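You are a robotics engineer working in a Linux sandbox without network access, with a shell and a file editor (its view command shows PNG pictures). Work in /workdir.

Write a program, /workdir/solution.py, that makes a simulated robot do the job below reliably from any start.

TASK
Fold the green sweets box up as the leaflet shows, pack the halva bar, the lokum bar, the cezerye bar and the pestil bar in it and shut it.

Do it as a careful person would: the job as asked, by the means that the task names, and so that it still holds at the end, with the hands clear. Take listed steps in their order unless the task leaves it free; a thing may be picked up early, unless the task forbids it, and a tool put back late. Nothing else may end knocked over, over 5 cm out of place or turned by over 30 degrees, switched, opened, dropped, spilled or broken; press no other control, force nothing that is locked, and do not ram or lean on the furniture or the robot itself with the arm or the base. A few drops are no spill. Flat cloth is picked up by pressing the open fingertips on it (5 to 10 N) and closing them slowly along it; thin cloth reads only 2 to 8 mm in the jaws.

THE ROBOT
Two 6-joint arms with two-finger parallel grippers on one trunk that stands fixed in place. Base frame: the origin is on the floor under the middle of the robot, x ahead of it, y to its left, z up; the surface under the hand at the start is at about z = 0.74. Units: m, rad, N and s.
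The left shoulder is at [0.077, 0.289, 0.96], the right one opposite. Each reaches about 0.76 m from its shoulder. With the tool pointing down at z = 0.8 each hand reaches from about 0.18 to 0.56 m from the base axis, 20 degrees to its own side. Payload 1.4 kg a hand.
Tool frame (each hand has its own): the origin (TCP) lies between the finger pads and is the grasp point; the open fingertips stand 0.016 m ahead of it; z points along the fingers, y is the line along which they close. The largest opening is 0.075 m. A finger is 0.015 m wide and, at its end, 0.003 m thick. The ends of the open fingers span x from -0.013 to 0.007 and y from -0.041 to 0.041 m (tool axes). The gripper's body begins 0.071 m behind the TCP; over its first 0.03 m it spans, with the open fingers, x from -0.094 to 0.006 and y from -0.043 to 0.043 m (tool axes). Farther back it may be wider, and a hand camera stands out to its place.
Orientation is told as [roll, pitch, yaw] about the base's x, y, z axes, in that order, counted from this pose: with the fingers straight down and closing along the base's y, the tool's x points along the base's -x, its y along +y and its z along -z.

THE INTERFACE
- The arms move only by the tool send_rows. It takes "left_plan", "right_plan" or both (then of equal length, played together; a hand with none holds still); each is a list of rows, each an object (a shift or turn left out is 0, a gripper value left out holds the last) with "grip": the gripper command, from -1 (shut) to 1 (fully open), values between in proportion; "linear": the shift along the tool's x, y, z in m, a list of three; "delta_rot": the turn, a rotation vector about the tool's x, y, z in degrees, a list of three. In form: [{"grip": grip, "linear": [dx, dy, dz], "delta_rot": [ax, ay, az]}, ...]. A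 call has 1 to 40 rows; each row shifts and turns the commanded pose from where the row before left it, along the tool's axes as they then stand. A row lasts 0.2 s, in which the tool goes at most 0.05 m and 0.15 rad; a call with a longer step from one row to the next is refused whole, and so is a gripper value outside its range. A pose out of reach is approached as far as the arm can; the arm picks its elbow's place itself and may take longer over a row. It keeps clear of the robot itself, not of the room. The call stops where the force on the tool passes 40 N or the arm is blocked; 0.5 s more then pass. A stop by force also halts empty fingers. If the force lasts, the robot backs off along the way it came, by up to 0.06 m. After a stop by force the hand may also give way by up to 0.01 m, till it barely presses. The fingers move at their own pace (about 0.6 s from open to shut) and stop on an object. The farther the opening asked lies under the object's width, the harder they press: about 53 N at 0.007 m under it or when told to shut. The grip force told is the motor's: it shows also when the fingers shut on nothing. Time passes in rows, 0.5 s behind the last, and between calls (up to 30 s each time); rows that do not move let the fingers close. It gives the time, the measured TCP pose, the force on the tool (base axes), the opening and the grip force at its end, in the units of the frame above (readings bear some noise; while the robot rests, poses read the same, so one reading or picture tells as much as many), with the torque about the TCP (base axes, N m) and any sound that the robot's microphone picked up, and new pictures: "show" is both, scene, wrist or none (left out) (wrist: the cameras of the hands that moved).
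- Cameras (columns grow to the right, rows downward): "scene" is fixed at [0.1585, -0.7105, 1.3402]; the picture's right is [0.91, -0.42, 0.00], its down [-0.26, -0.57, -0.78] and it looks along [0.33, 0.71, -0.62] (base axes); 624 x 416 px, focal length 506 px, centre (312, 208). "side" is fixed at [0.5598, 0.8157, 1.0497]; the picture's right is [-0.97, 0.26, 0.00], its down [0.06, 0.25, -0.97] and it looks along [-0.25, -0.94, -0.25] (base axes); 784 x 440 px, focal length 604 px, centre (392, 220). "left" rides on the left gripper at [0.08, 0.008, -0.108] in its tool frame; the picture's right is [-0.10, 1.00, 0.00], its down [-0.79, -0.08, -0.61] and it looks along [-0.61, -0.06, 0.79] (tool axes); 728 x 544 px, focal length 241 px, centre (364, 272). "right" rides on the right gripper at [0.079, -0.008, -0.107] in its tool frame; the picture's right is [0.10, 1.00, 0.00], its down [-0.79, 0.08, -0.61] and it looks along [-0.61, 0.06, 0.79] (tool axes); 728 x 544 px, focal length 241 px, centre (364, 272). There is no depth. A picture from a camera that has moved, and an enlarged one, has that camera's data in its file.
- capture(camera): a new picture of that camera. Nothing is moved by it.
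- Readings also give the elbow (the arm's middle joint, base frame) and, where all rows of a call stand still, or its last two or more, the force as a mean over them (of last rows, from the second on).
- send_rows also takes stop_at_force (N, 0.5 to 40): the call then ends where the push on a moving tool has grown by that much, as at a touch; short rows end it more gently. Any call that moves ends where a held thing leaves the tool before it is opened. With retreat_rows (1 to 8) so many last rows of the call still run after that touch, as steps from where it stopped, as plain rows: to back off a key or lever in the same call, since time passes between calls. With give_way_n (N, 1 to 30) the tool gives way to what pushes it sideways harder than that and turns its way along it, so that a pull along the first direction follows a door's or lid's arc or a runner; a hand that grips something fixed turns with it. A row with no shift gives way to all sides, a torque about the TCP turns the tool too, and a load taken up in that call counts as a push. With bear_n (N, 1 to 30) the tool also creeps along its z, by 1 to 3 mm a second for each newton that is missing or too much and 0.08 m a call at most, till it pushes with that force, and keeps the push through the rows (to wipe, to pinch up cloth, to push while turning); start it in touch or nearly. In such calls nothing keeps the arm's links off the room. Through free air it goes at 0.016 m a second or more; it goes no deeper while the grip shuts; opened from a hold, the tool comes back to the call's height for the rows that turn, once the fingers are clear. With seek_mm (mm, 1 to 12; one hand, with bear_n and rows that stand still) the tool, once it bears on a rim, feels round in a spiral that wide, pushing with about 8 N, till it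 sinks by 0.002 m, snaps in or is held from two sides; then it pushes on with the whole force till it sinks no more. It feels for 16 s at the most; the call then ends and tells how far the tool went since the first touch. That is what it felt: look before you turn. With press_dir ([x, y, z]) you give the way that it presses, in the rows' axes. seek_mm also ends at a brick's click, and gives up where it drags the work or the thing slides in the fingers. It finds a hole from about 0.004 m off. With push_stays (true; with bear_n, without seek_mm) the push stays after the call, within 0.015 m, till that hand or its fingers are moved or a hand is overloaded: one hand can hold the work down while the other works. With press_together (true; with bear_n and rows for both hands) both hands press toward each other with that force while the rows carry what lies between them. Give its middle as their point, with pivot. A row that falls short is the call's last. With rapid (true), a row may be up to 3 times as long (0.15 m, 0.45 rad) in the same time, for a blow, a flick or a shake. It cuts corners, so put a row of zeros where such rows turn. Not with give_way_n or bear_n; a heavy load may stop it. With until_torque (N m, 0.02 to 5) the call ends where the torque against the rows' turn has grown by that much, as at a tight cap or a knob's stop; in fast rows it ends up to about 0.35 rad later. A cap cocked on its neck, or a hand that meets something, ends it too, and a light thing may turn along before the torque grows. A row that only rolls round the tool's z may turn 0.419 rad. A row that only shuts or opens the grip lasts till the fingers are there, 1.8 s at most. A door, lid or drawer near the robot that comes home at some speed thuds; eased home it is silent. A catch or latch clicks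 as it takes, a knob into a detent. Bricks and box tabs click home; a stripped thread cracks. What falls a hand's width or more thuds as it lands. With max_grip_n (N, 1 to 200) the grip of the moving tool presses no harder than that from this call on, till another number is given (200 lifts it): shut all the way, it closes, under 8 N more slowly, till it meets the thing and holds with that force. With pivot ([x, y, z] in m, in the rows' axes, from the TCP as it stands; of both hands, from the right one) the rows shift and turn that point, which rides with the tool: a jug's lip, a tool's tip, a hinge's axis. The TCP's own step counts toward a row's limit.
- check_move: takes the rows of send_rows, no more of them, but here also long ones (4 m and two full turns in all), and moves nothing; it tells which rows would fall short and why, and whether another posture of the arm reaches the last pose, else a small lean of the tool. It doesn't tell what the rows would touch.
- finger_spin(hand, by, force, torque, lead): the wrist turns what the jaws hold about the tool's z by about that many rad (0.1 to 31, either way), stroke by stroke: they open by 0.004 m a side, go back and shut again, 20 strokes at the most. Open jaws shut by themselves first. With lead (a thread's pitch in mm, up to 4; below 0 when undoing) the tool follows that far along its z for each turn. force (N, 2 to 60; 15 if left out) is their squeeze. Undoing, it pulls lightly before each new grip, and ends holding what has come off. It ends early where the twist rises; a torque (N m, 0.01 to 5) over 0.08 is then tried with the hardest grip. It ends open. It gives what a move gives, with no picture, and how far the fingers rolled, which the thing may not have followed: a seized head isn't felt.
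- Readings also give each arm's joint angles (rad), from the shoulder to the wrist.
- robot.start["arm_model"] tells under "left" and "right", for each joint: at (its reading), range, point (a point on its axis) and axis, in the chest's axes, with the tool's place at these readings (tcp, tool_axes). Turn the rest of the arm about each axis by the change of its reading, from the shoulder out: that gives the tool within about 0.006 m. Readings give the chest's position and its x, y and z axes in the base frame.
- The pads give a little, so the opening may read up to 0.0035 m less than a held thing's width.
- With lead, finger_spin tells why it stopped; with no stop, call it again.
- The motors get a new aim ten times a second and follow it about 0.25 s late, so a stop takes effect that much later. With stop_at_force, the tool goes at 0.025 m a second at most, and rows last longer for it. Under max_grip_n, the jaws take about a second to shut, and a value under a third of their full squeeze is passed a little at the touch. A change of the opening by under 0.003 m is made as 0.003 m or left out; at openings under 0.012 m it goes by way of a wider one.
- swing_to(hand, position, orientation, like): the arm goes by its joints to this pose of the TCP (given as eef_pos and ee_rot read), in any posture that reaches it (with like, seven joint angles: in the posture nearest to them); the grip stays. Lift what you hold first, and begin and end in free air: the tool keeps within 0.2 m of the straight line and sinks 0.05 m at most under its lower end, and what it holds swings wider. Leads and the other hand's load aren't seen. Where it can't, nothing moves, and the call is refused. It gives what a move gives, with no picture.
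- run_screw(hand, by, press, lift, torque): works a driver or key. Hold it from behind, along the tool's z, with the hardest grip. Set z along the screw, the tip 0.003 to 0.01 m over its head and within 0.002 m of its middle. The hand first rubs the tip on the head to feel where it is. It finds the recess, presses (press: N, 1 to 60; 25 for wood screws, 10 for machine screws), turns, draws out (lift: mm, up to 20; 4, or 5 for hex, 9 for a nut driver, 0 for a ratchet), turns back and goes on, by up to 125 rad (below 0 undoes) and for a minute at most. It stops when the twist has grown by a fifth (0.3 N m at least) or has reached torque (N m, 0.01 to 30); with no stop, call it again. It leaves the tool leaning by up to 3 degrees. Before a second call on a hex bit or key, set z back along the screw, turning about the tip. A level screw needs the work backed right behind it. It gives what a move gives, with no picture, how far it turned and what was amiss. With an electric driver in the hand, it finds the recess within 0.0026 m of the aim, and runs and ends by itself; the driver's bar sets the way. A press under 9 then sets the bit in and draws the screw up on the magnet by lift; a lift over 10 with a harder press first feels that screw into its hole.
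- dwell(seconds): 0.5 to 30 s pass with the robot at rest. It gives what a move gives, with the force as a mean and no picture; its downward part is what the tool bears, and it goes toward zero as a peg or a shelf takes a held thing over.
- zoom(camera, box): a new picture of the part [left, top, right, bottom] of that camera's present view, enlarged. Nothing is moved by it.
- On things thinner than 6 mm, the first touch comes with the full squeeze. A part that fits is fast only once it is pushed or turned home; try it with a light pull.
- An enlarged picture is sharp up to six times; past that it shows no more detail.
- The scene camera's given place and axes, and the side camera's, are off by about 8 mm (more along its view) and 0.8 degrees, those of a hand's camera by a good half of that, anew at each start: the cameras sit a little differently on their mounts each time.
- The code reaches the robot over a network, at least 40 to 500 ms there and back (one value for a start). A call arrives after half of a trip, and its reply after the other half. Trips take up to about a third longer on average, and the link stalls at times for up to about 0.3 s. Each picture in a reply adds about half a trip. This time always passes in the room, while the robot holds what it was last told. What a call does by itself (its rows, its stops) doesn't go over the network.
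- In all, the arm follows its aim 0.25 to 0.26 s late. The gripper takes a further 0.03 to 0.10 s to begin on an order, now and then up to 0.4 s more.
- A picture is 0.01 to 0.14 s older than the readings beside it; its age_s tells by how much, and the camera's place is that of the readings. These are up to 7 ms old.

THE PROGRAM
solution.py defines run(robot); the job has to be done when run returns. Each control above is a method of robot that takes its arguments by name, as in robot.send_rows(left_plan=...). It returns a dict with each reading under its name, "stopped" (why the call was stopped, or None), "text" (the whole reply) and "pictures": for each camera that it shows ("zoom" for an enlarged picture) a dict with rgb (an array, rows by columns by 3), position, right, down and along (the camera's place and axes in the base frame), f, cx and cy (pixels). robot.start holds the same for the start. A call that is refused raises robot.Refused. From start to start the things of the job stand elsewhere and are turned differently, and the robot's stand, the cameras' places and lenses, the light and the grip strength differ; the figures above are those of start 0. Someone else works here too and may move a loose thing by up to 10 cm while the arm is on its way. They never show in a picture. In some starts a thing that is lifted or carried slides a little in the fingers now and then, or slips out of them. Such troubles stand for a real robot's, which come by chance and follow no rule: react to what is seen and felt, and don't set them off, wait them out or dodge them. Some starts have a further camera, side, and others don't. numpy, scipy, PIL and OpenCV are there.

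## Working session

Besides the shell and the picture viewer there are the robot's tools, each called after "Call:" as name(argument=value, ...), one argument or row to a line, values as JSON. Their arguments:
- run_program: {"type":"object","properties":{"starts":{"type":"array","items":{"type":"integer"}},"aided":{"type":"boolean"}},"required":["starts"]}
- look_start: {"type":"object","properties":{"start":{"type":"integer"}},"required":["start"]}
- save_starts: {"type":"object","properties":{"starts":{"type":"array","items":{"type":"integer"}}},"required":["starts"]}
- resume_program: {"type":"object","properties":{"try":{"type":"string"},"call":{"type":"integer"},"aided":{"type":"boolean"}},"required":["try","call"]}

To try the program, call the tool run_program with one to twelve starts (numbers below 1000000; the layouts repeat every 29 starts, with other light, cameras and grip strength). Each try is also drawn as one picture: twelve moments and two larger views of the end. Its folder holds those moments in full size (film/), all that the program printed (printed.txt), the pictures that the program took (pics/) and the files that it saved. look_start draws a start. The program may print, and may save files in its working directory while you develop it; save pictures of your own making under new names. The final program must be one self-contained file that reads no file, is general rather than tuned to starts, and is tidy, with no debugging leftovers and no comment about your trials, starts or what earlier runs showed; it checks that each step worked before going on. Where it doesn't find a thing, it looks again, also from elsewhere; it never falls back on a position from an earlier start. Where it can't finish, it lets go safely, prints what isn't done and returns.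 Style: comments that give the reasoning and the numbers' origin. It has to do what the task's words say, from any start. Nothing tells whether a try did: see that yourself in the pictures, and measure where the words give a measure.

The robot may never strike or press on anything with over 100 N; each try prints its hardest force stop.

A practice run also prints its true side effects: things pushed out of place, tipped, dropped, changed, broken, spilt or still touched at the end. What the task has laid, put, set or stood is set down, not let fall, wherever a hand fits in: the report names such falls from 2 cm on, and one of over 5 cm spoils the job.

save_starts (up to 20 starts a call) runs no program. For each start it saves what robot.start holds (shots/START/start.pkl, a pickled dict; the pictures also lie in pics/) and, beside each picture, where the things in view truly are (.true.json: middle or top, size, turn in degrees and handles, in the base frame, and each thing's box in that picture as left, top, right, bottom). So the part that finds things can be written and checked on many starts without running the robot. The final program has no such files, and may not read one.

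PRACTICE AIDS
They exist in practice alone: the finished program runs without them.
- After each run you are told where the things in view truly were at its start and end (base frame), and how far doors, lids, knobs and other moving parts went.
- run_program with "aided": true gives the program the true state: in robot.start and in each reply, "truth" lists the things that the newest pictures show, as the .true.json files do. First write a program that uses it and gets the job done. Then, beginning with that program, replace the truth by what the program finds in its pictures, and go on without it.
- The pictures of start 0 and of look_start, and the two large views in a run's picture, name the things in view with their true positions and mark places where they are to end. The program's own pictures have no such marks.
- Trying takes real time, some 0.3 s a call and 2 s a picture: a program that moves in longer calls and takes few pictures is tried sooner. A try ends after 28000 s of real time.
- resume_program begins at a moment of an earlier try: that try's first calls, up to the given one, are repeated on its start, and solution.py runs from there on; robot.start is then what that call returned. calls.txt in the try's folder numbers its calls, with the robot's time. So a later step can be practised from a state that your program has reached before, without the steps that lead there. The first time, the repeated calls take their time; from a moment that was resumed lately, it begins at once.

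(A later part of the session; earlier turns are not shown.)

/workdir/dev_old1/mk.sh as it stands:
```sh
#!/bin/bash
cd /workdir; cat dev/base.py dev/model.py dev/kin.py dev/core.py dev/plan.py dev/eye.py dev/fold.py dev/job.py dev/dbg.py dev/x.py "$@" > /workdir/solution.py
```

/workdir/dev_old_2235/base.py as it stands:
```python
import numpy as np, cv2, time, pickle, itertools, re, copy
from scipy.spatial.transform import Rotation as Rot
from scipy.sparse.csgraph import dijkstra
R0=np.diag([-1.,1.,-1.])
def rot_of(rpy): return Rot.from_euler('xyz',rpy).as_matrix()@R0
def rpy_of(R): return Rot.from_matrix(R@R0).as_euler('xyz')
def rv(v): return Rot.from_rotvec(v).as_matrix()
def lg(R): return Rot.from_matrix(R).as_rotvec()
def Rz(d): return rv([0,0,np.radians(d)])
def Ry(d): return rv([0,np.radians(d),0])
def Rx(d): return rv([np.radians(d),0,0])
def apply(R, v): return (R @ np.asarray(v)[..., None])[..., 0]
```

```bash
cd /workdir; ls -la dev | head -100; wc -l dev/{base,model,kin,core,plan,eye,see,fold,job,dbg,x,off}.py; cat dev/mk.sh
```

```text
total 756
drwxr-xr-x 2 agent agent   4096 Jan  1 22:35 .
drwxr-xr-x 9 agent agent   4096 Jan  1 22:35 ..
-rw-r--r-- 1 agent agent    624 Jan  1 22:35 base.py
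-rw-r--r-- 1 agent agent  17622 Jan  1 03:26 cal20.pkl
-rw-r--r-- 1 agent agent  17238 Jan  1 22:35 core.py
-rw-r--r-- 1 agent agent   1640 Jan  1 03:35 dbg.py
-rw-r--r-- 1 agent agent    815 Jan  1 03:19 e1.py
-rw-r--r-- 1 agent agent   1996 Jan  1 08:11 e10.py
-rw-r--r-- 1 agent agent   2229 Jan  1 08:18 e11.py
-rw-r--r-- 1 agent agent   3368 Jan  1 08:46 e12.py
-rw-r--r-- 1 agent agent   2072 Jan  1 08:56 e13.py
-rw-r--r-- 1 agent agent   2718 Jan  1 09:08 e14.py
-rw-r--r-- 1 agent agent    697 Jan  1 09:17 e15.py
-rw-r--r-- 1 agent agent    444 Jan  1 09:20 e16.py
-rw-r--r-- 1 agent agent    774 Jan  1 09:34 e17.py
-rw-r--r-- 1 agent agent   1494 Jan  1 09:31 e18.py
-rw-r--r-- 1 agent agent   1139 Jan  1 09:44 e19.py
-rw-r--r-- 1 agent agent    505 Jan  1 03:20 e2.py
-rw-r--r-- 1 agent agent   1910 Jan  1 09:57 e20.py
-rw-r--r-- 1 agent agent    417 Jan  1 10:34 e21.py
-rw-r--r-- 1 agent agent    341 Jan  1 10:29 e22.py
-rw-r--r-- 1 agent agent    262 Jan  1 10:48 e23.py
-rw-r--r-- 1 agent agent    437 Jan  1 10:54 e24.py
-rw-r--r-- 1 agent agent    134 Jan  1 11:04 e25.py
-rw-r--r-- 1 agent agent    280 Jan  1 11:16 e26.py
-rw-r--r-- 1 agent agent   1721 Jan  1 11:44 e27.py
-rw-r--r-- 1 agent agent    230 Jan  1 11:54 e28.py
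-rw-r--r-- 1 agent agent   1216 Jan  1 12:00 e29.py
-rw-r--r-- 1 agent agent    969 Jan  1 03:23 e3.py
-rw-r--r-- 1 agent agent    899 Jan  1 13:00 e30.py
-rw-r--r-- 1 agent agent    488 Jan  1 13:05 e31.py
-rw-r--r-- 1 agent agent   1772 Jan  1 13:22 e32.py
-rw-r--r-- 1 agent agent   2012 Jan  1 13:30 e33.py
-rw-r--r-- 1 agent agent    348 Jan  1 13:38 e34.py
-rw-r--r-- 1 agent agent    298 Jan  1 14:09 e35.py
-rw-r--r-- 1 agent agent    233 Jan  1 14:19 e36.py
-rw-r--r-- 1 agent agent    747 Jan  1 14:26 e37.py
-rw-r--r-- 1 agent agent    848 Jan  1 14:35 e38.py
-rw-r--r-- 1 agent agent    728 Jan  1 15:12 e39.py
-rw-r--r-- 1 agent agent   1122 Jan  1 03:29 e4.py
-rw-r--r-- 1 agent agent    212 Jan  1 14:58 e40.py
-rw-r--r-- 1 agent agent    241 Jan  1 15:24 e41.py
-rw-r--r-- 1 agent agent    229 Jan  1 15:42 e42.py
-rw-r--r-- 1 agent agent    461 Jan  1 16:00 e43.py
-rw-r--r-- 1 agent agent   1619 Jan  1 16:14 e44.py
-rw-r--r-- 1 agent agent    983 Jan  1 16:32 e45.py
-rw-r--r-- 1 agent agent   1407 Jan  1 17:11 e46.py
-rw-r--r-- 1 agent agent    702 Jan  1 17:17 e47.py
-rw-r--r-- 1 agent agent    958 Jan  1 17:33 e48.py
-rw-r--r-- 1 agent agent   1254 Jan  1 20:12 e49.py
-rw-r--r-- 1 agent agent    836 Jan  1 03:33 e5.py
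-rw-r--r-- 1 agent agent    968 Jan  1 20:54 e50.py
-rw-r--r-- 1 agent agent    230 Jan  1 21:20 e51.py
-rw-r--r-- 1 agent agent    327 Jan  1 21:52 e52.py
-rw-r--r-- 1 agent agent    902 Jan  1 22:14 e53.py
-rw-r--r-- 1 agent agent    302 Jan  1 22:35 e54.py
-rw-r--r-- 1 agent agent   1067 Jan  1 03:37 e6.py
-rw-r--r-- 1 agent agent   1542 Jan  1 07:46 e7.py
-rw-r--r-- 1 agent agent   2180 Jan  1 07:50 e8.py
-rw-r--r-- 1 agent agent   2133 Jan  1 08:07 e9.py
-rw-r--r-- 1 agent agent   2509 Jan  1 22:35 eye.py
-rw-r--r-- 1 agent agent  27149 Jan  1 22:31 fold.py
-rw-r--r-- 1 agent agent  10908 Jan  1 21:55 job.py
-rw-r--r-- 1 agent agent   6983 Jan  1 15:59 kin.py
-rwxr-xr-x 1 agent agent     50 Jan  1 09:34 last.sh
-rwxr-xr-x 1 agent agent    150 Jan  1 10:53 lg.sh
-rwxr-xr-x 1 agent agent    182 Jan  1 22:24 mk.sh
-rw-r--r-- 1 agent agent  11468 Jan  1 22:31 model.py
-rw-r--r-- 1 agent agent    669 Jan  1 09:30 mont.py
-rw-r--r-- 1 agent agent   3500 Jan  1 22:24 off.py
-rw-r--r-- 1 agent agent   2629 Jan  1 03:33 oldfit.py
-rw-r--r-- 1 agent agent   1086 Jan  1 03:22 outl.py
-rw-r--r-- 1 agent agent  11369 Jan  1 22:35 plan.py
-rw-r--r-- 1 agent agent 119597 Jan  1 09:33 probe.pkl
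-rw-r--r-- 1 agent agent 194354 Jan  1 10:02 probe2.pkl
-rw-r--r-- 1 agent agent   1067 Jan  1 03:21 rect.py
-rw-r--r-- 1 agent agent  11741 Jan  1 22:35 see.py
-rw-r--r-- 1 agent agent    767 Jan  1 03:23 t1.py
-rw-r--r-- 1 agent agent    992 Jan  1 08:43 t10.py
-rw-r--r-- 1 agent agent    952 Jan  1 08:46 t11.py
-rw-r--r-- 1 agent agent   1369 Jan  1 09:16 t12.py
-rw-r--r-- 1 agent agent    917 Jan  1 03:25 t2.py
-rw-r--r-- 1 agent agent    620 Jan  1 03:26 t3.py
-rw-r--r-- 1 agent agent   2223 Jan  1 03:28 t4.py
-rw-r--r-- 1 agent agent    524 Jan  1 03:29 t5.py
-rw-r--r-- 1 agent agent   1628 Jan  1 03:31 t6.py
-rw-r--r-- 1 agent agent   1138 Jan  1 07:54 t7.py
-rw-r--r-- 1 agent agent   1340 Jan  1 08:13 t8.py
-rw-r--r-- 1 agent agent   1203 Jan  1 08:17 t9.py
-rw-r--r-- 1 agent agent   3809 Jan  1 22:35 x.py
    13 dev/base.py
   205 dev/model.py
   115 dev/kin.py
   313 dev/core.py
   236 dev/plan.py
    41 dev/eye.py
   196 dev/see.py
   446 dev/fold.py
   208 dev/job.py
    27 dev/dbg.py
    66 dev/x.py
    52 dev/off.py
  1918 total
#!/bin/bash
cd /workdir; cat dev/base.py dev/model.py dev/kin.py dev/core.py dev/plan.py dev/eye.py dev/see.py dev/fold.py dev/job.py dev/dbg.py dev/x.py "$@" > /workdir/solution.py
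```

```bash
cd /workdir; cat dev/base.py dev/model.py dev/kin.py
```

```text
import numpy as np, cv2, time, pickle, itertools, re, copy
from types import SimpleNamespace
from scipy.spatial.transform import Rotation as Rot
from scipy.sparse.csgraph import dijkstra
R0=np.diag([-1.,1.,-1.])
def rot_of(rpy): return Rot.from_euler('xyz',rpy).as_matrix()@R0
def rpy_of(R): return Rot.from_matrix(R@R0).as_euler('xyz')
def rv(v): return Rot.from_rotvec(v).as_matrix()
def lg(R): return Rot.from_matrix(R).as_rotvec()
def Rz(d): return rv([0,0,np.radians(d)])
def Ry(d): return rv([0,np.radians(d),0])
def Rx(d): return rv([np.radians(d),0,0])
def apply(R, v): return (R @ np.asarray(v)[..., None])[..., 0]
# ---------------------------------------------------------------- the blank
CARD = 0.003
def _mirror(half):
    return half + [(-x, y) for x, y in reversed(half)]
def _panels():
    P = {}
    def add(name, parent, pivot, axis, outline):
        P[name] = dict(parent=parent, pivot=np.array([*pivot, 0.]) / 1000, axis=np.array([*axis, 0.]),
                       outline=np.array(outline, float) / 1000)
    add('base', None, (0, 0), (1, 0), _mirror([(96.5, -66.6), (96.5, -63.1), (96.5, 63.1), (96.5, 66.6)]))
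    add('front', 'base', (0, -66.6), (-1, 0), _mirror([(96.5, -66.6), (98, -73), (98, -111.5), (93.5, -111.5)]))
    add('top', 'front', (0, -111.5), (-1, 0), _mirror([(93.5, -111.5), (93.5, -118.3)]))
    add('inner', 'top', (0, -118.3), (-1, 0), _mirror([(93.5, -118.3), (90, -159.9), (70.7, -159.9), (68, -162.9), (38, -162.9), (35.2, -159.9)]))
    add('back', 'base', (0, 66.6), (1, 0), _mirror([(96.5, 66.6), (96.5, 111.5), (92.5, 111.5)]))
    add('lid', 'back', (0, 111.5), (1, 0), _mirror([(92.5, 111.5), (92.5, 118.4), (92.5, 227.4), (92.5, 234.5), (87.3, 234.5)]))
    add('flap', 'lid', (0, 234.5), (1, 0), _mirror([(87.3, 234.5), (75.5, 271)]))
    for tag, s in (('+', 1), ('-', -1)):
        def side(points):
            return [(s * x, y) for x, y in points]
        add('side' + tag, 'base', (s * 96.5, 0), (0, -s), side([(96.5, -63.1), (100.5, -63.1), (139.2, -63.1), (141.5, -63.1), (141.5, 63.1), (139.2, 63.1), (100.5, 63.1), (96.5, 63.1)]))
        add('fear' + tag, 'side' + tag, (0, -63.1), (-1, 0), side([(100.5, -63.1), (139.2, -63.1), (139.2, -100.8), (129.2, -120.6), (100.5, -120.6)]))
        add('bear' + tag, 'side' + tag, (0, 63.1), (1, 0), side([(100.5, 63.1), (139.2, 63.1), (139.2, 95.3), (129.7, 114.6), (100.5, 114.6)]))
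        add('wing' + tag, 'lid', (s * 91.8, 0), (0, -s), side([(92.5, 118.4), (99.5, 119.6), (106, 123.5), (114.7, 132.8), (121.6, 143), (129.1, 158), (129.1, 213), (92.5, 227.4)]))
    return P
PANELS = _panels()
NAMES = list(PANELS)
HINGES = NAMES[1:]
SLOTS = [np.array([(s * 35, -57.3), (s * 72, -57.3), (s * 72, -62.6), (s * 35, -62.6)]) / 1000 for s in (1, -1)]

def _edges(step=0.005):
    """Sample points on the outlines: panel, place, tangent, outward normal, cut (True) or crease."""
    rows = []
    rings = [(i, PANELS[n]['outline'], 1) for i, n in enumerate(NAMES)] + [(0, s, -1) for s in SLOTS]
    keys = [set() for _ in NAMES]
    for i, ring, _ in rings:
        for a, b in zip(ring, np.roll(ring, -1, 0)):
            keys[i].add(frozenset((tuple(a), tuple(b))))
    for i, ring, sense in rings:
        nxt = np.roll(ring, -1, 0)
        sense *= np.sign(np.sum(ring[:, 0] * nxt[:, 1] - ring[:, 1] * nxt[:, 0]))
        for a, b in zip(ring, nxt):
            length = np.linalg.norm(b - a)
            if length < 0.0055:
                continue
            t = (b - a) / length
            other = [j for j in range(len(NAMES)) if j != i and frozenset((tuple(a), tuple(b))) in keys[j]]
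            n = max(1, int(length / step))
            for u in (np.arange(n) + 0.5) / n:
                rows.append((i, *(a + u * (b - a)), *t, sense * t[1], -sense * t[0], other[0] if other else -1))
    rows = np.array(rows)
    z = np.zeros((len(rows), 1))
    return rows[:, 0].astype(int), np.c_[rows[:, 1:3], z], np.c_[rows[:, 3:5], z], np.c_[rows[:, 5:7], z], rows[:, 7].astype(int)
E_PANEL, E_POINT, E_TAN, E_OUT, E_OTHER = _edges()

def _label_map():
    lab = np.full((1000, 640), -1, np.int16)
    for i, n in enumerate(NAMES):
        cv2.fillPoly(lab, [np.round((PANELS[n]['outline'] + [0.16, 0.2]) * 2000 * 16).astype(np.int32)], i, shift=4)
    for s in SLOTS:
        cv2.fillPoly(lab, [np.round((s + [0.16, 0.2]) * 2000 * 16).astype(np.int32)], -1, shift=4)
    return lab
LABELS = _label_map()

def axis_turn(axis, angle):
    x, y, z = axis
    K = np.array([[0, -z, y], [z, 0, -x], [-y, x, 0]])
    return np.eye(3) + np.sin(angle) * K + (1 - np.cos(angle)) * K @ K

class Box:
    """Pose of the floor panel (its mid-plane) and the 14 crease angles in degrees."""
    def __init__(self, pos, R, angles=None):
        self.pos, self.R = np.array(pos, float), np.array(R, float)
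        self.ang = dict.fromkeys(HINGES, 0.0)
        self.ang.update(angles or {})
    def copy(self, **angles):
        return Box(self.pos, self.R, {**self.ang, **angles})
    def with_(self, angles):
        return Box(self.pos, self.R, {**self.ang, **angles})
    @property
    def yaw(self):
        return np.degrees(np.arctan2(self.R[1, 0], self.R[0, 0]))
    def frames(self):
        Rs, ts = [self.R], [self.pos]
        for n in HINGES:
            p = PANELS[n]
            j = NAMES.index(p['parent'])
            Q = axis_turn(p['axis'], np.radians(self.ang[n]))
            Rs.append(Rs[j] @ Q)
            ts.append(ts[j] + Rs[j] @ (p['pivot'] - Q @ p['pivot']))
        return np.array(Rs), np.array(ts)
    def at(self, x, y, z=0.0, panel='base'):
        """Base-frame place of a point given in mm in the flat blank's axes, riding on a panel."""
        Rs, ts = self.frames()
        i = NAMES.index(panel)
        return ts[i] + Rs[i] @ (np.array([x, y, z]) / 1000)
    def local(self, P):
        return (np.asarray(P) - self.pos) @ self.R * 1000

def first_hit(frames, eye, rays):
    """For rays from eye: the parameter and the panel of the nearest hit (inf and -1 for none)."""
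    best, who = np.full(len(rays), np.inf), np.full(len(rays), -1)
    for i, (R, t) in enumerate(zip(*frames)):
        o, d = (eye - t) @ R, rays @ R
        with np.errstate(divide='ignore', invalid='ignore'):
            s = np.nan_to_num(-o[2] / d[:, 2], nan=-1, posinf=-1, neginf=-1)
        ij = np.clip((o[:2] + s[:, None] * d[:, :2] + [0.16, 0.2]) * 2000 + 0.5, 0, [639, 999]).astype(int)
        hit = (LABELS[ij[:, 1], ij[:, 0]] == i) & (s > 0) & (s < best)
        best[hit], who[hit] = s[hit], i
    return best, who

class View:
    """A picture with its camera; R's columns are the camera's right, down and along."""
    def __init__(self, pic):
        self.rgb = np.asarray(pic['rgb'])
        self.pos = np.array(pic['position'], float)
        self.R = Rot.from_matrix(np.array([pic['right'], pic['down'], pic['along']], float).T).as_matrix()
        self.f, self.c = float(pic['f']), np.array([pic['cx'], pic['cy']], float) - 0.5
        self.size = np.array(self.rgb.shape[1::-1])
        self._feat, self.colours, self.balls = None, None, (np.zeros((0, 3)), np.zeros(0))
    def hidden(self, P):
        """Whether an arm is in the way of each point."""
        c, r = self.balls[0] - self.pos, self.balls[1] + 0.003
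        far = np.linalg.norm(c, axis=1) > r + 0.03
        c, r, d = c[far], r[far], np.linalg.norm(P - self.pos, axis=1, keepdims=True)
        along = (P - self.pos) / d @ c.T
        return np.any((along > 0) & (along < d) & (np.sum(c * c, 1) - along ** 2 < r * r), 1)
    def project(self, P):
        q = (np.asarray(P) - self.pos) @ self.R
        return self.c + self.f * q[..., :2] / np.maximum(q[..., 2:], 1e-3), q[..., 2]
    def rays(self, uv):
        uv = np.asarray(uv, float)
        return np.concatenate([(uv - self.c) / self.f, np.ones(uv.shape[:-1] + (1,))], -1) @ self.R.T
    def on_plane(self, uv, z):
        d = self.rays(uv)
        return self.pos + d * ((z - self.pos[2]) / d[..., 2:])
    @property
    def feat(self):
        """Per pixel: greenness (card about 0.25, wood under -0.05, grey 0) and log brightness."""
        if self._feat is None:
            im = cv2.GaussianBlur(self.rgb.astype(np.float32), (0, 0), 0.7)
            r, g, b = im[..., 0], im[..., 1], im[..., 2]
            green = np.minimum(g - r, 2 * (g - b) + 0.15 * g) / (g + r + 12)
            self._feat = np.dstack([green, np.log(g + 6)])
        return self._feat
    def sample(self, uv):
        uv = uv.astype(np.float32)
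        return cv2.remap(self.feat, uv[..., 0], uv[..., 1], cv2.INTER_LINEAR, borderMode=cv2.BORDER_REPLICATE)

def visible_edges(box, view):
    """Outline samples that the view can see, each on the card's face that looks at the camera."""
    Rs, ts = frames = box.frames()
    R, t = Rs[E_PANEL], ts[E_PANEL]
    mid = t + np.einsum('nij,nj->ni', R, E_POINT)
    ray = mid - view.pos
    dist = np.linalg.norm(ray, axis=1)
    facing = -np.einsum('ni,ni->n', R[:, :, 2], ray) / dist
    flat = E_POINT + np.sign(facing)[:, None] * [0, 0, CARD / 2]
    P = t + np.einsum('nij,nj->ni', R, flat)
    uv, depth = view.project(P)
    tan = view.project(P + 0.001 * np.einsum('nij,nj->ni', R, E_TAN))[0] - uv
    out = view.project(P + 0.001 * np.einsum('nij,nj->ni', R, E_OUT))[0] - uv
    normal = np.c_[tan[:, 1], -tan[:, 0]] / (np.linalg.norm(tan, axis=1, keepdims=True) + 1e-9)
    normal *= np.sign(np.sum(normal * out, 1))[:, None]
    ok = (depth > 0.03) & (np.abs(facing) > 0.1) & np.all((uv > 3) & (uv < view.size - 4), 1)
    # A crease counts only where it is a silhouette: its two panels show opposite faces.
    Ro = Rs[E_OTHER]
    ok &= (E_OTHER < 0) | (np.sign(facing) != np.sign(-np.einsum('ni,ni->n', Ro[:, :, 2], ray)))
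    inside = t + np.einsum('nij,nj->ni', R, flat - 0.0015 * E_OUT)
    s, who = first_hit(frames, view.pos, inside - view.pos)
    ok &= ((s > 0.995) | (who == E_PANEL)) & ~view.hidden(P)
    px_per_m = view.f / np.maximum(depth, 0.03)
    behind = first_hit(frames, view.pos, view.rays(uv + normal * (0.0022 * px_per_m)[:, None]))[1]
    # Where the cut side of the card shows, it is a brown line even against green.
    cut_shows = (E_OTHER < 0) * np.maximum(0, -np.einsum('nij,nj,ni->n', R, E_OUT, ray) / dist) * CARD * px_per_m
    k = np.flatnonzero(ok)
    return dict(k=k, flat=flat[k], uv=uv[k], normal=normal[k], scale=px_per_m[k], behind=behind[k], cut=cut_shows[k])

def find_edges(view, e, reach):
    """Along each sample's normal, the nearest clear end of the green face within reach (m)."""
    n = len(e['k'])
    if n == 0:
        return np.zeros(0), np.zeros(0)
    half = np.maximum(reach * e['scale'], 3.0)
    N = int(np.clip(half.max(), 6, 60))
    step = np.maximum(half / N, 0.5)
    s = np.arange(-N - 3, N + 4)[None] * step[:, None]
    uv = e['uv'][:, None] + s[..., None] * e['normal'][:, None]
    tan = np.c_[-e['normal'][:, 1], e['normal'][:, 0]][:, None] * np.maximum(1, 0.0007 * e['scale'])[:, None, None]
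    F = (view.sample(uv) + view.sample(uv + tan) + view.sample(uv - tan)) / 3
    g, lum = F[..., 0], F[..., 1]
    inner, outer = (g[:, 1:-5] + g[:, :-6]) / 2, np.minimum(g[:, 5:-1], g[:, 6:])
    drop = (g[:, 1:-5] + g[:, 2:-4] - g[:, 4:-2] - g[:, 5:-1]) / 2
    shade = np.abs(lum[:, 1:-5] + lum[:, 2:-4] - lum[:, 4:-2] - lum[:, 5:-1]) / 2
    on_green = ((e['behind'] >= 0) & (e['cut'] < 1.0))[:, None]
    score = np.where(on_green, np.maximum(drop, 0.4 * shade * (outer > 0.1)), drop) * (inner > 0.1)
    s = s[:, 3:-3]
    score *= (np.abs(s) <= half[:, None]) & np.all((uv > 0) & (uv < view.size - 1), 2)[:, 3:-3]
    peak = np.zeros_like(score, bool)
    peak[:, 1:-1] = (score[:, 1:-1] >= score[:, :-2]) & (score[:, 1:-1] > score[:, 2:]) & (score[:, 1:-1] > 0.04)
    j = np.clip(np.argmax(peak * np.minimum(score, 0.15) * (1.2 - np.abs(s) / half[:, None]), 1), 1, score.shape[1] - 2)
    i = np.arange(n)
    a, b, c = score[i, j - 1], score[i, j], score[i, j + 1]
    offset = s[i, j] + step * np.clip(0.5 * (a - c) / np.minimum(a - 2 * b + c, -1e-6), -0.5, 0.5)
    return offset, peak[i, j] * np.minimum(1, b / 0.12)

# ---------------------------------------------------------------- arm kinematics
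JOINTS = [0, 1, 3, 4, 5, 6]
class Chain:
    """The six turning joints of one arm, from robot.start['arm_model']."""
    def __init__(self, start, hand):
        m = start['arm_model'][hand]
        chest = np.array(start['chest position'], float)
        self.q0 = np.array(m['at'])[JOINTS]
        self.lo, self.hi = np.array(m['range'])[JOINTS].T
        self.point = np.array(m['point'])[JOINTS] + chest
        self.axis = np.array(m['axis'])[JOINTS]
        self.axis /= np.linalg.norm(self.axis, axis=1, keepdims=True)
        self.tcp = np.array(m['tcp']) + chest
        self.R = Rot.from_matrix(np.array(m['tool_axes']).T).as_matrix()
        # With all joints at zero the arm stands upright, which gives the link lengths.
        p, R, points, axes = self.links(np.zeros(6))
        wrist = np.array([points[5, 0], points[4, 1], points[4, 2]])
        self.side = np.sign(axes[0, 2])
        self.foot, self.shoulder, self.wrist = points[0], points[1], (wrist - p) @ R
        fore = points[3] - points[2]
        self.lengths = points[2, 2] - points[1, 2], np.hypot(fore[0], fore[2]), wrist[2] - points[3, 2]
        self.crook = np.arctan2(fore[0], fore[2])
    def links(self, q):
        """The tool's place and axes, and a point on each joint's axis and that axis, for (arrays of) joint angles."""
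        R, t, points, axes = np.tile(np.eye(3), q.shape[:-1] + (1, 1)), np.zeros(q.shape[:-1] + (3,)), [], []
        for j, (p, a) in enumerate(zip(self.point, self.axis)):
            points.append(R @ p + t)
            axes.append(R @ a)
            Q = axis_turn(a, (q - self.q0)[..., j, None, None])
            R, t = R @ Q, t + apply(R, p - Q @ p)
        return R @ self.tcp + t, R @ self.R, np.stack(points, -2), np.stack(axes, -2)
    def fk(self, q):
        return self.links(q)[:2]
    def jac(self, q):
        p, R, points, axes = self.links(q)
        return p, R, np.concatenate([np.cross(axes, p[..., None, :] - points), axes], -1).swapaxes(-1, -2)
    def loaded(self, q, push):
        """The command at which the soft joints, standing at q, exert a force and torque."""
        return q + apply(self.jac(q)[2].swapaxes(-1, -2), push) / STIFF
    def ik(self, p, R):
        """Joint angles for (arrays of) poses in closed form, the room to the nearest joint limit or
        to a stretched elbow (rad, below 0: out of reach), and elbow, wrist hinge and wrist."""
        upper, fore, hand = self.lengths
        wrist = p + R @ self.wrist
        d = wrist - self.foot
        yaw = np.arctan2(d[..., 1], d[..., 0])
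        out = np.stack([np.cos(yaw), np.sin(yaw), 0 * yaw], -1)
        across, up = np.cross(UP, out), 0 * out + UP
        def dot(a, b):
            return np.sum(a * b, -1)
        def ray(angle):
            return np.sin(angle)[..., None] * out + np.cos(angle)[..., None] * up
        x, y, z = R[..., 0], R[..., 1], R[..., 2]
        pitch = np.arctan2(dot(z, out), z[..., 2]) % (2 * np.pi)
        q5 = np.arccos(np.clip(self.side * dot(z, across), -1, 1))
        q6 = np.arctan2(-self.side * dot(y, ray(pitch + np.pi / 2)), dot(x, ray(pitch + np.pi / 2)))
        hinge = wrist - hand * ray(pitch)
        shoulder = self.foot * [1, 1, 0] + (self.shoulder[0] - self.foot[0]) * out + self.shoulder[2] * up
        a, b = dot(hinge - shoulder, out), (hinge - shoulder)[..., 2]
        cos = (a * a + b * b - upper ** 2 - fore ** 2) / (2 * upper * fore)
        bend = np.arccos(np.clip(cos, -1, 1))
        q2 = np.arctan2(a, b) - np.arctan2(fore * np.sin(bend), upper + fore * np.cos(bend))
        q3 = bend - self.crook
        q = np.stack([self.side * yaw, q2, q3, pitch - q2 - q3, q5, q6], -1)
        room = np.minimum(np.minimum(q - self.lo, self.hi - q).min(-1), np.minimum(bend - 0.35, 4 * (0.94 - cos) + 0.1))
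        room = np.minimum(room, np.sin(q5) - 0.35)
        return q, room, np.stack([shoulder + upper * ray(q2), hinge, wrist, wrist - 0.07 * ray(pitch + np.pi / 2), shoulder,
                                  hinge - 0.19 * ray(q2 + q3)], -2)
UP = np.array([0.0, 0.0, 1.0])
STIFF = np.array([80., 80., 80., 10., 10., 10.])

# ---------------------------------------------------------------- shapes for keeping clear
def _finger_balls():
    """Balls (x, y from the pad, z, radius; mm) that fill one finger, a triangular plate."""
    balls = []
    for z, x0, x1, r in ((14.6, -4, 4.8, 1.4), (11, -7.5, 4.8, 1.7), (6, -11.5, 4.8, 2.2), (0, -16, 4.5, 2.8), (-8, -22, 4.5, 3.6),
                         (-17, -29, 4.5, 4.5), (-28, -38, 4, 6), (-41, -50, 2, 9), (-58, -80, -1, 14)):
        for x in np.linspace(x0, x1, int((x1 - x0) / (1.6 * r + 4)) + 2):
            balls.append((x, r + 0.05 * (16 - z), z, r))
    return balls + [(x, 26, -66, 10) for x in (-84, -60, -36, -14, 2)]
FINGER = np.array(_finger_balls()) / 1000
PALM = np.array([(x, y, -88, 19) for x in (-80, -56, -32, -8) for y in (-30, 0, 30)]
                + [(-44, 0, z, 32) for z in (-110, -135, -160, -185)] + [(-82, 0, -112, 20)]
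                + [(x, 0, -126, 8) for x in (0, 20, 40, 60)] + [(90, 0, -120, 21)]) / 1000

def hand_balls(opening):
    f = FINGER + [0, opening / 2, 0, 0]
    return np.r_[f, f * [1, -1, 1, 1], PALM]

NO_LOAD = np.tile(PALM[12], (3, 1))

def arm_balls(p, R, joints, opening, load=NO_LOAD):
    """Centres (poses x balls x 3) and radii of the hand, what it carries, the wrist and the forearm."""
    b = np.r_[hand_balls(opening), load]
    elbow, hinge, wrist, motor, shoulder, kink = joints.transpose(1, 0, 2)
    arm = np.stack([wrist, (wrist + motor) / 2, motor, (motor + hinge) / 2] + [hinge + u * (kink - hinge) for u in (0, 0.25, 0.5, 0.75, 1)]
                   + [(kink + elbow) / 2] + [elbow + u * (shoulder - elbow) for u in (0, 0.2, 0.4, 0.6)], 1)
    return np.concatenate([p[:, None] + b[:, :3] @ R.transpose(0, 2, 1), arm], 1), np.r_[b[:, 3], ARM_RADII]

def block_gap(centres, radii, block):
    """Distance of each ball from a block given by its middle, axes and half sizes."""
    middle, R, half = block
    d = np.abs((centres - middle) @ R) - half
    return np.linalg.norm(np.maximum(d, 0), axis=-1) + np.minimum(d.max(-1), 0) - radii

def ball_gap(a, ra, b, rb):
    """Least distance between two sets of balls, for each pose."""
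    d2 = np.sum(a * a, -1)[:, :, None] + np.sum(b * b, -1)[:, None] - 2 * a @ b.transpose(0, 2, 1)
    return (np.sqrt(np.maximum(d2, 0)) - ra[:, None] - rb).min((1, 2))
def block(middle, half, R=np.eye(3)):
    return np.array(middle, float), R, np.array(half, float)
TRUNK = {'plate': block((0, 0, 0.835), (0.155, 0.45, 0.048)), 'column': block((0, 0, 0.4), (0.137, 0.16, 0.4)), 'post': block((0, 0, 1.2), (0.04, 0.04, 0.35)),
         'left': block((0.07, 0.3, 0.94), (0.06, 0.06, 0.07)), 'right': block((0.07, -0.3, 0.94), (0.06, 0.06, 0.07))}
ARM_RADII = np.array([36, 36, 41, 42, 51, 46, 46, 50, 54, 58, 62, 54, 50, 50]) / 1000
ARM_BALLS = len(ARM_RADII)
```

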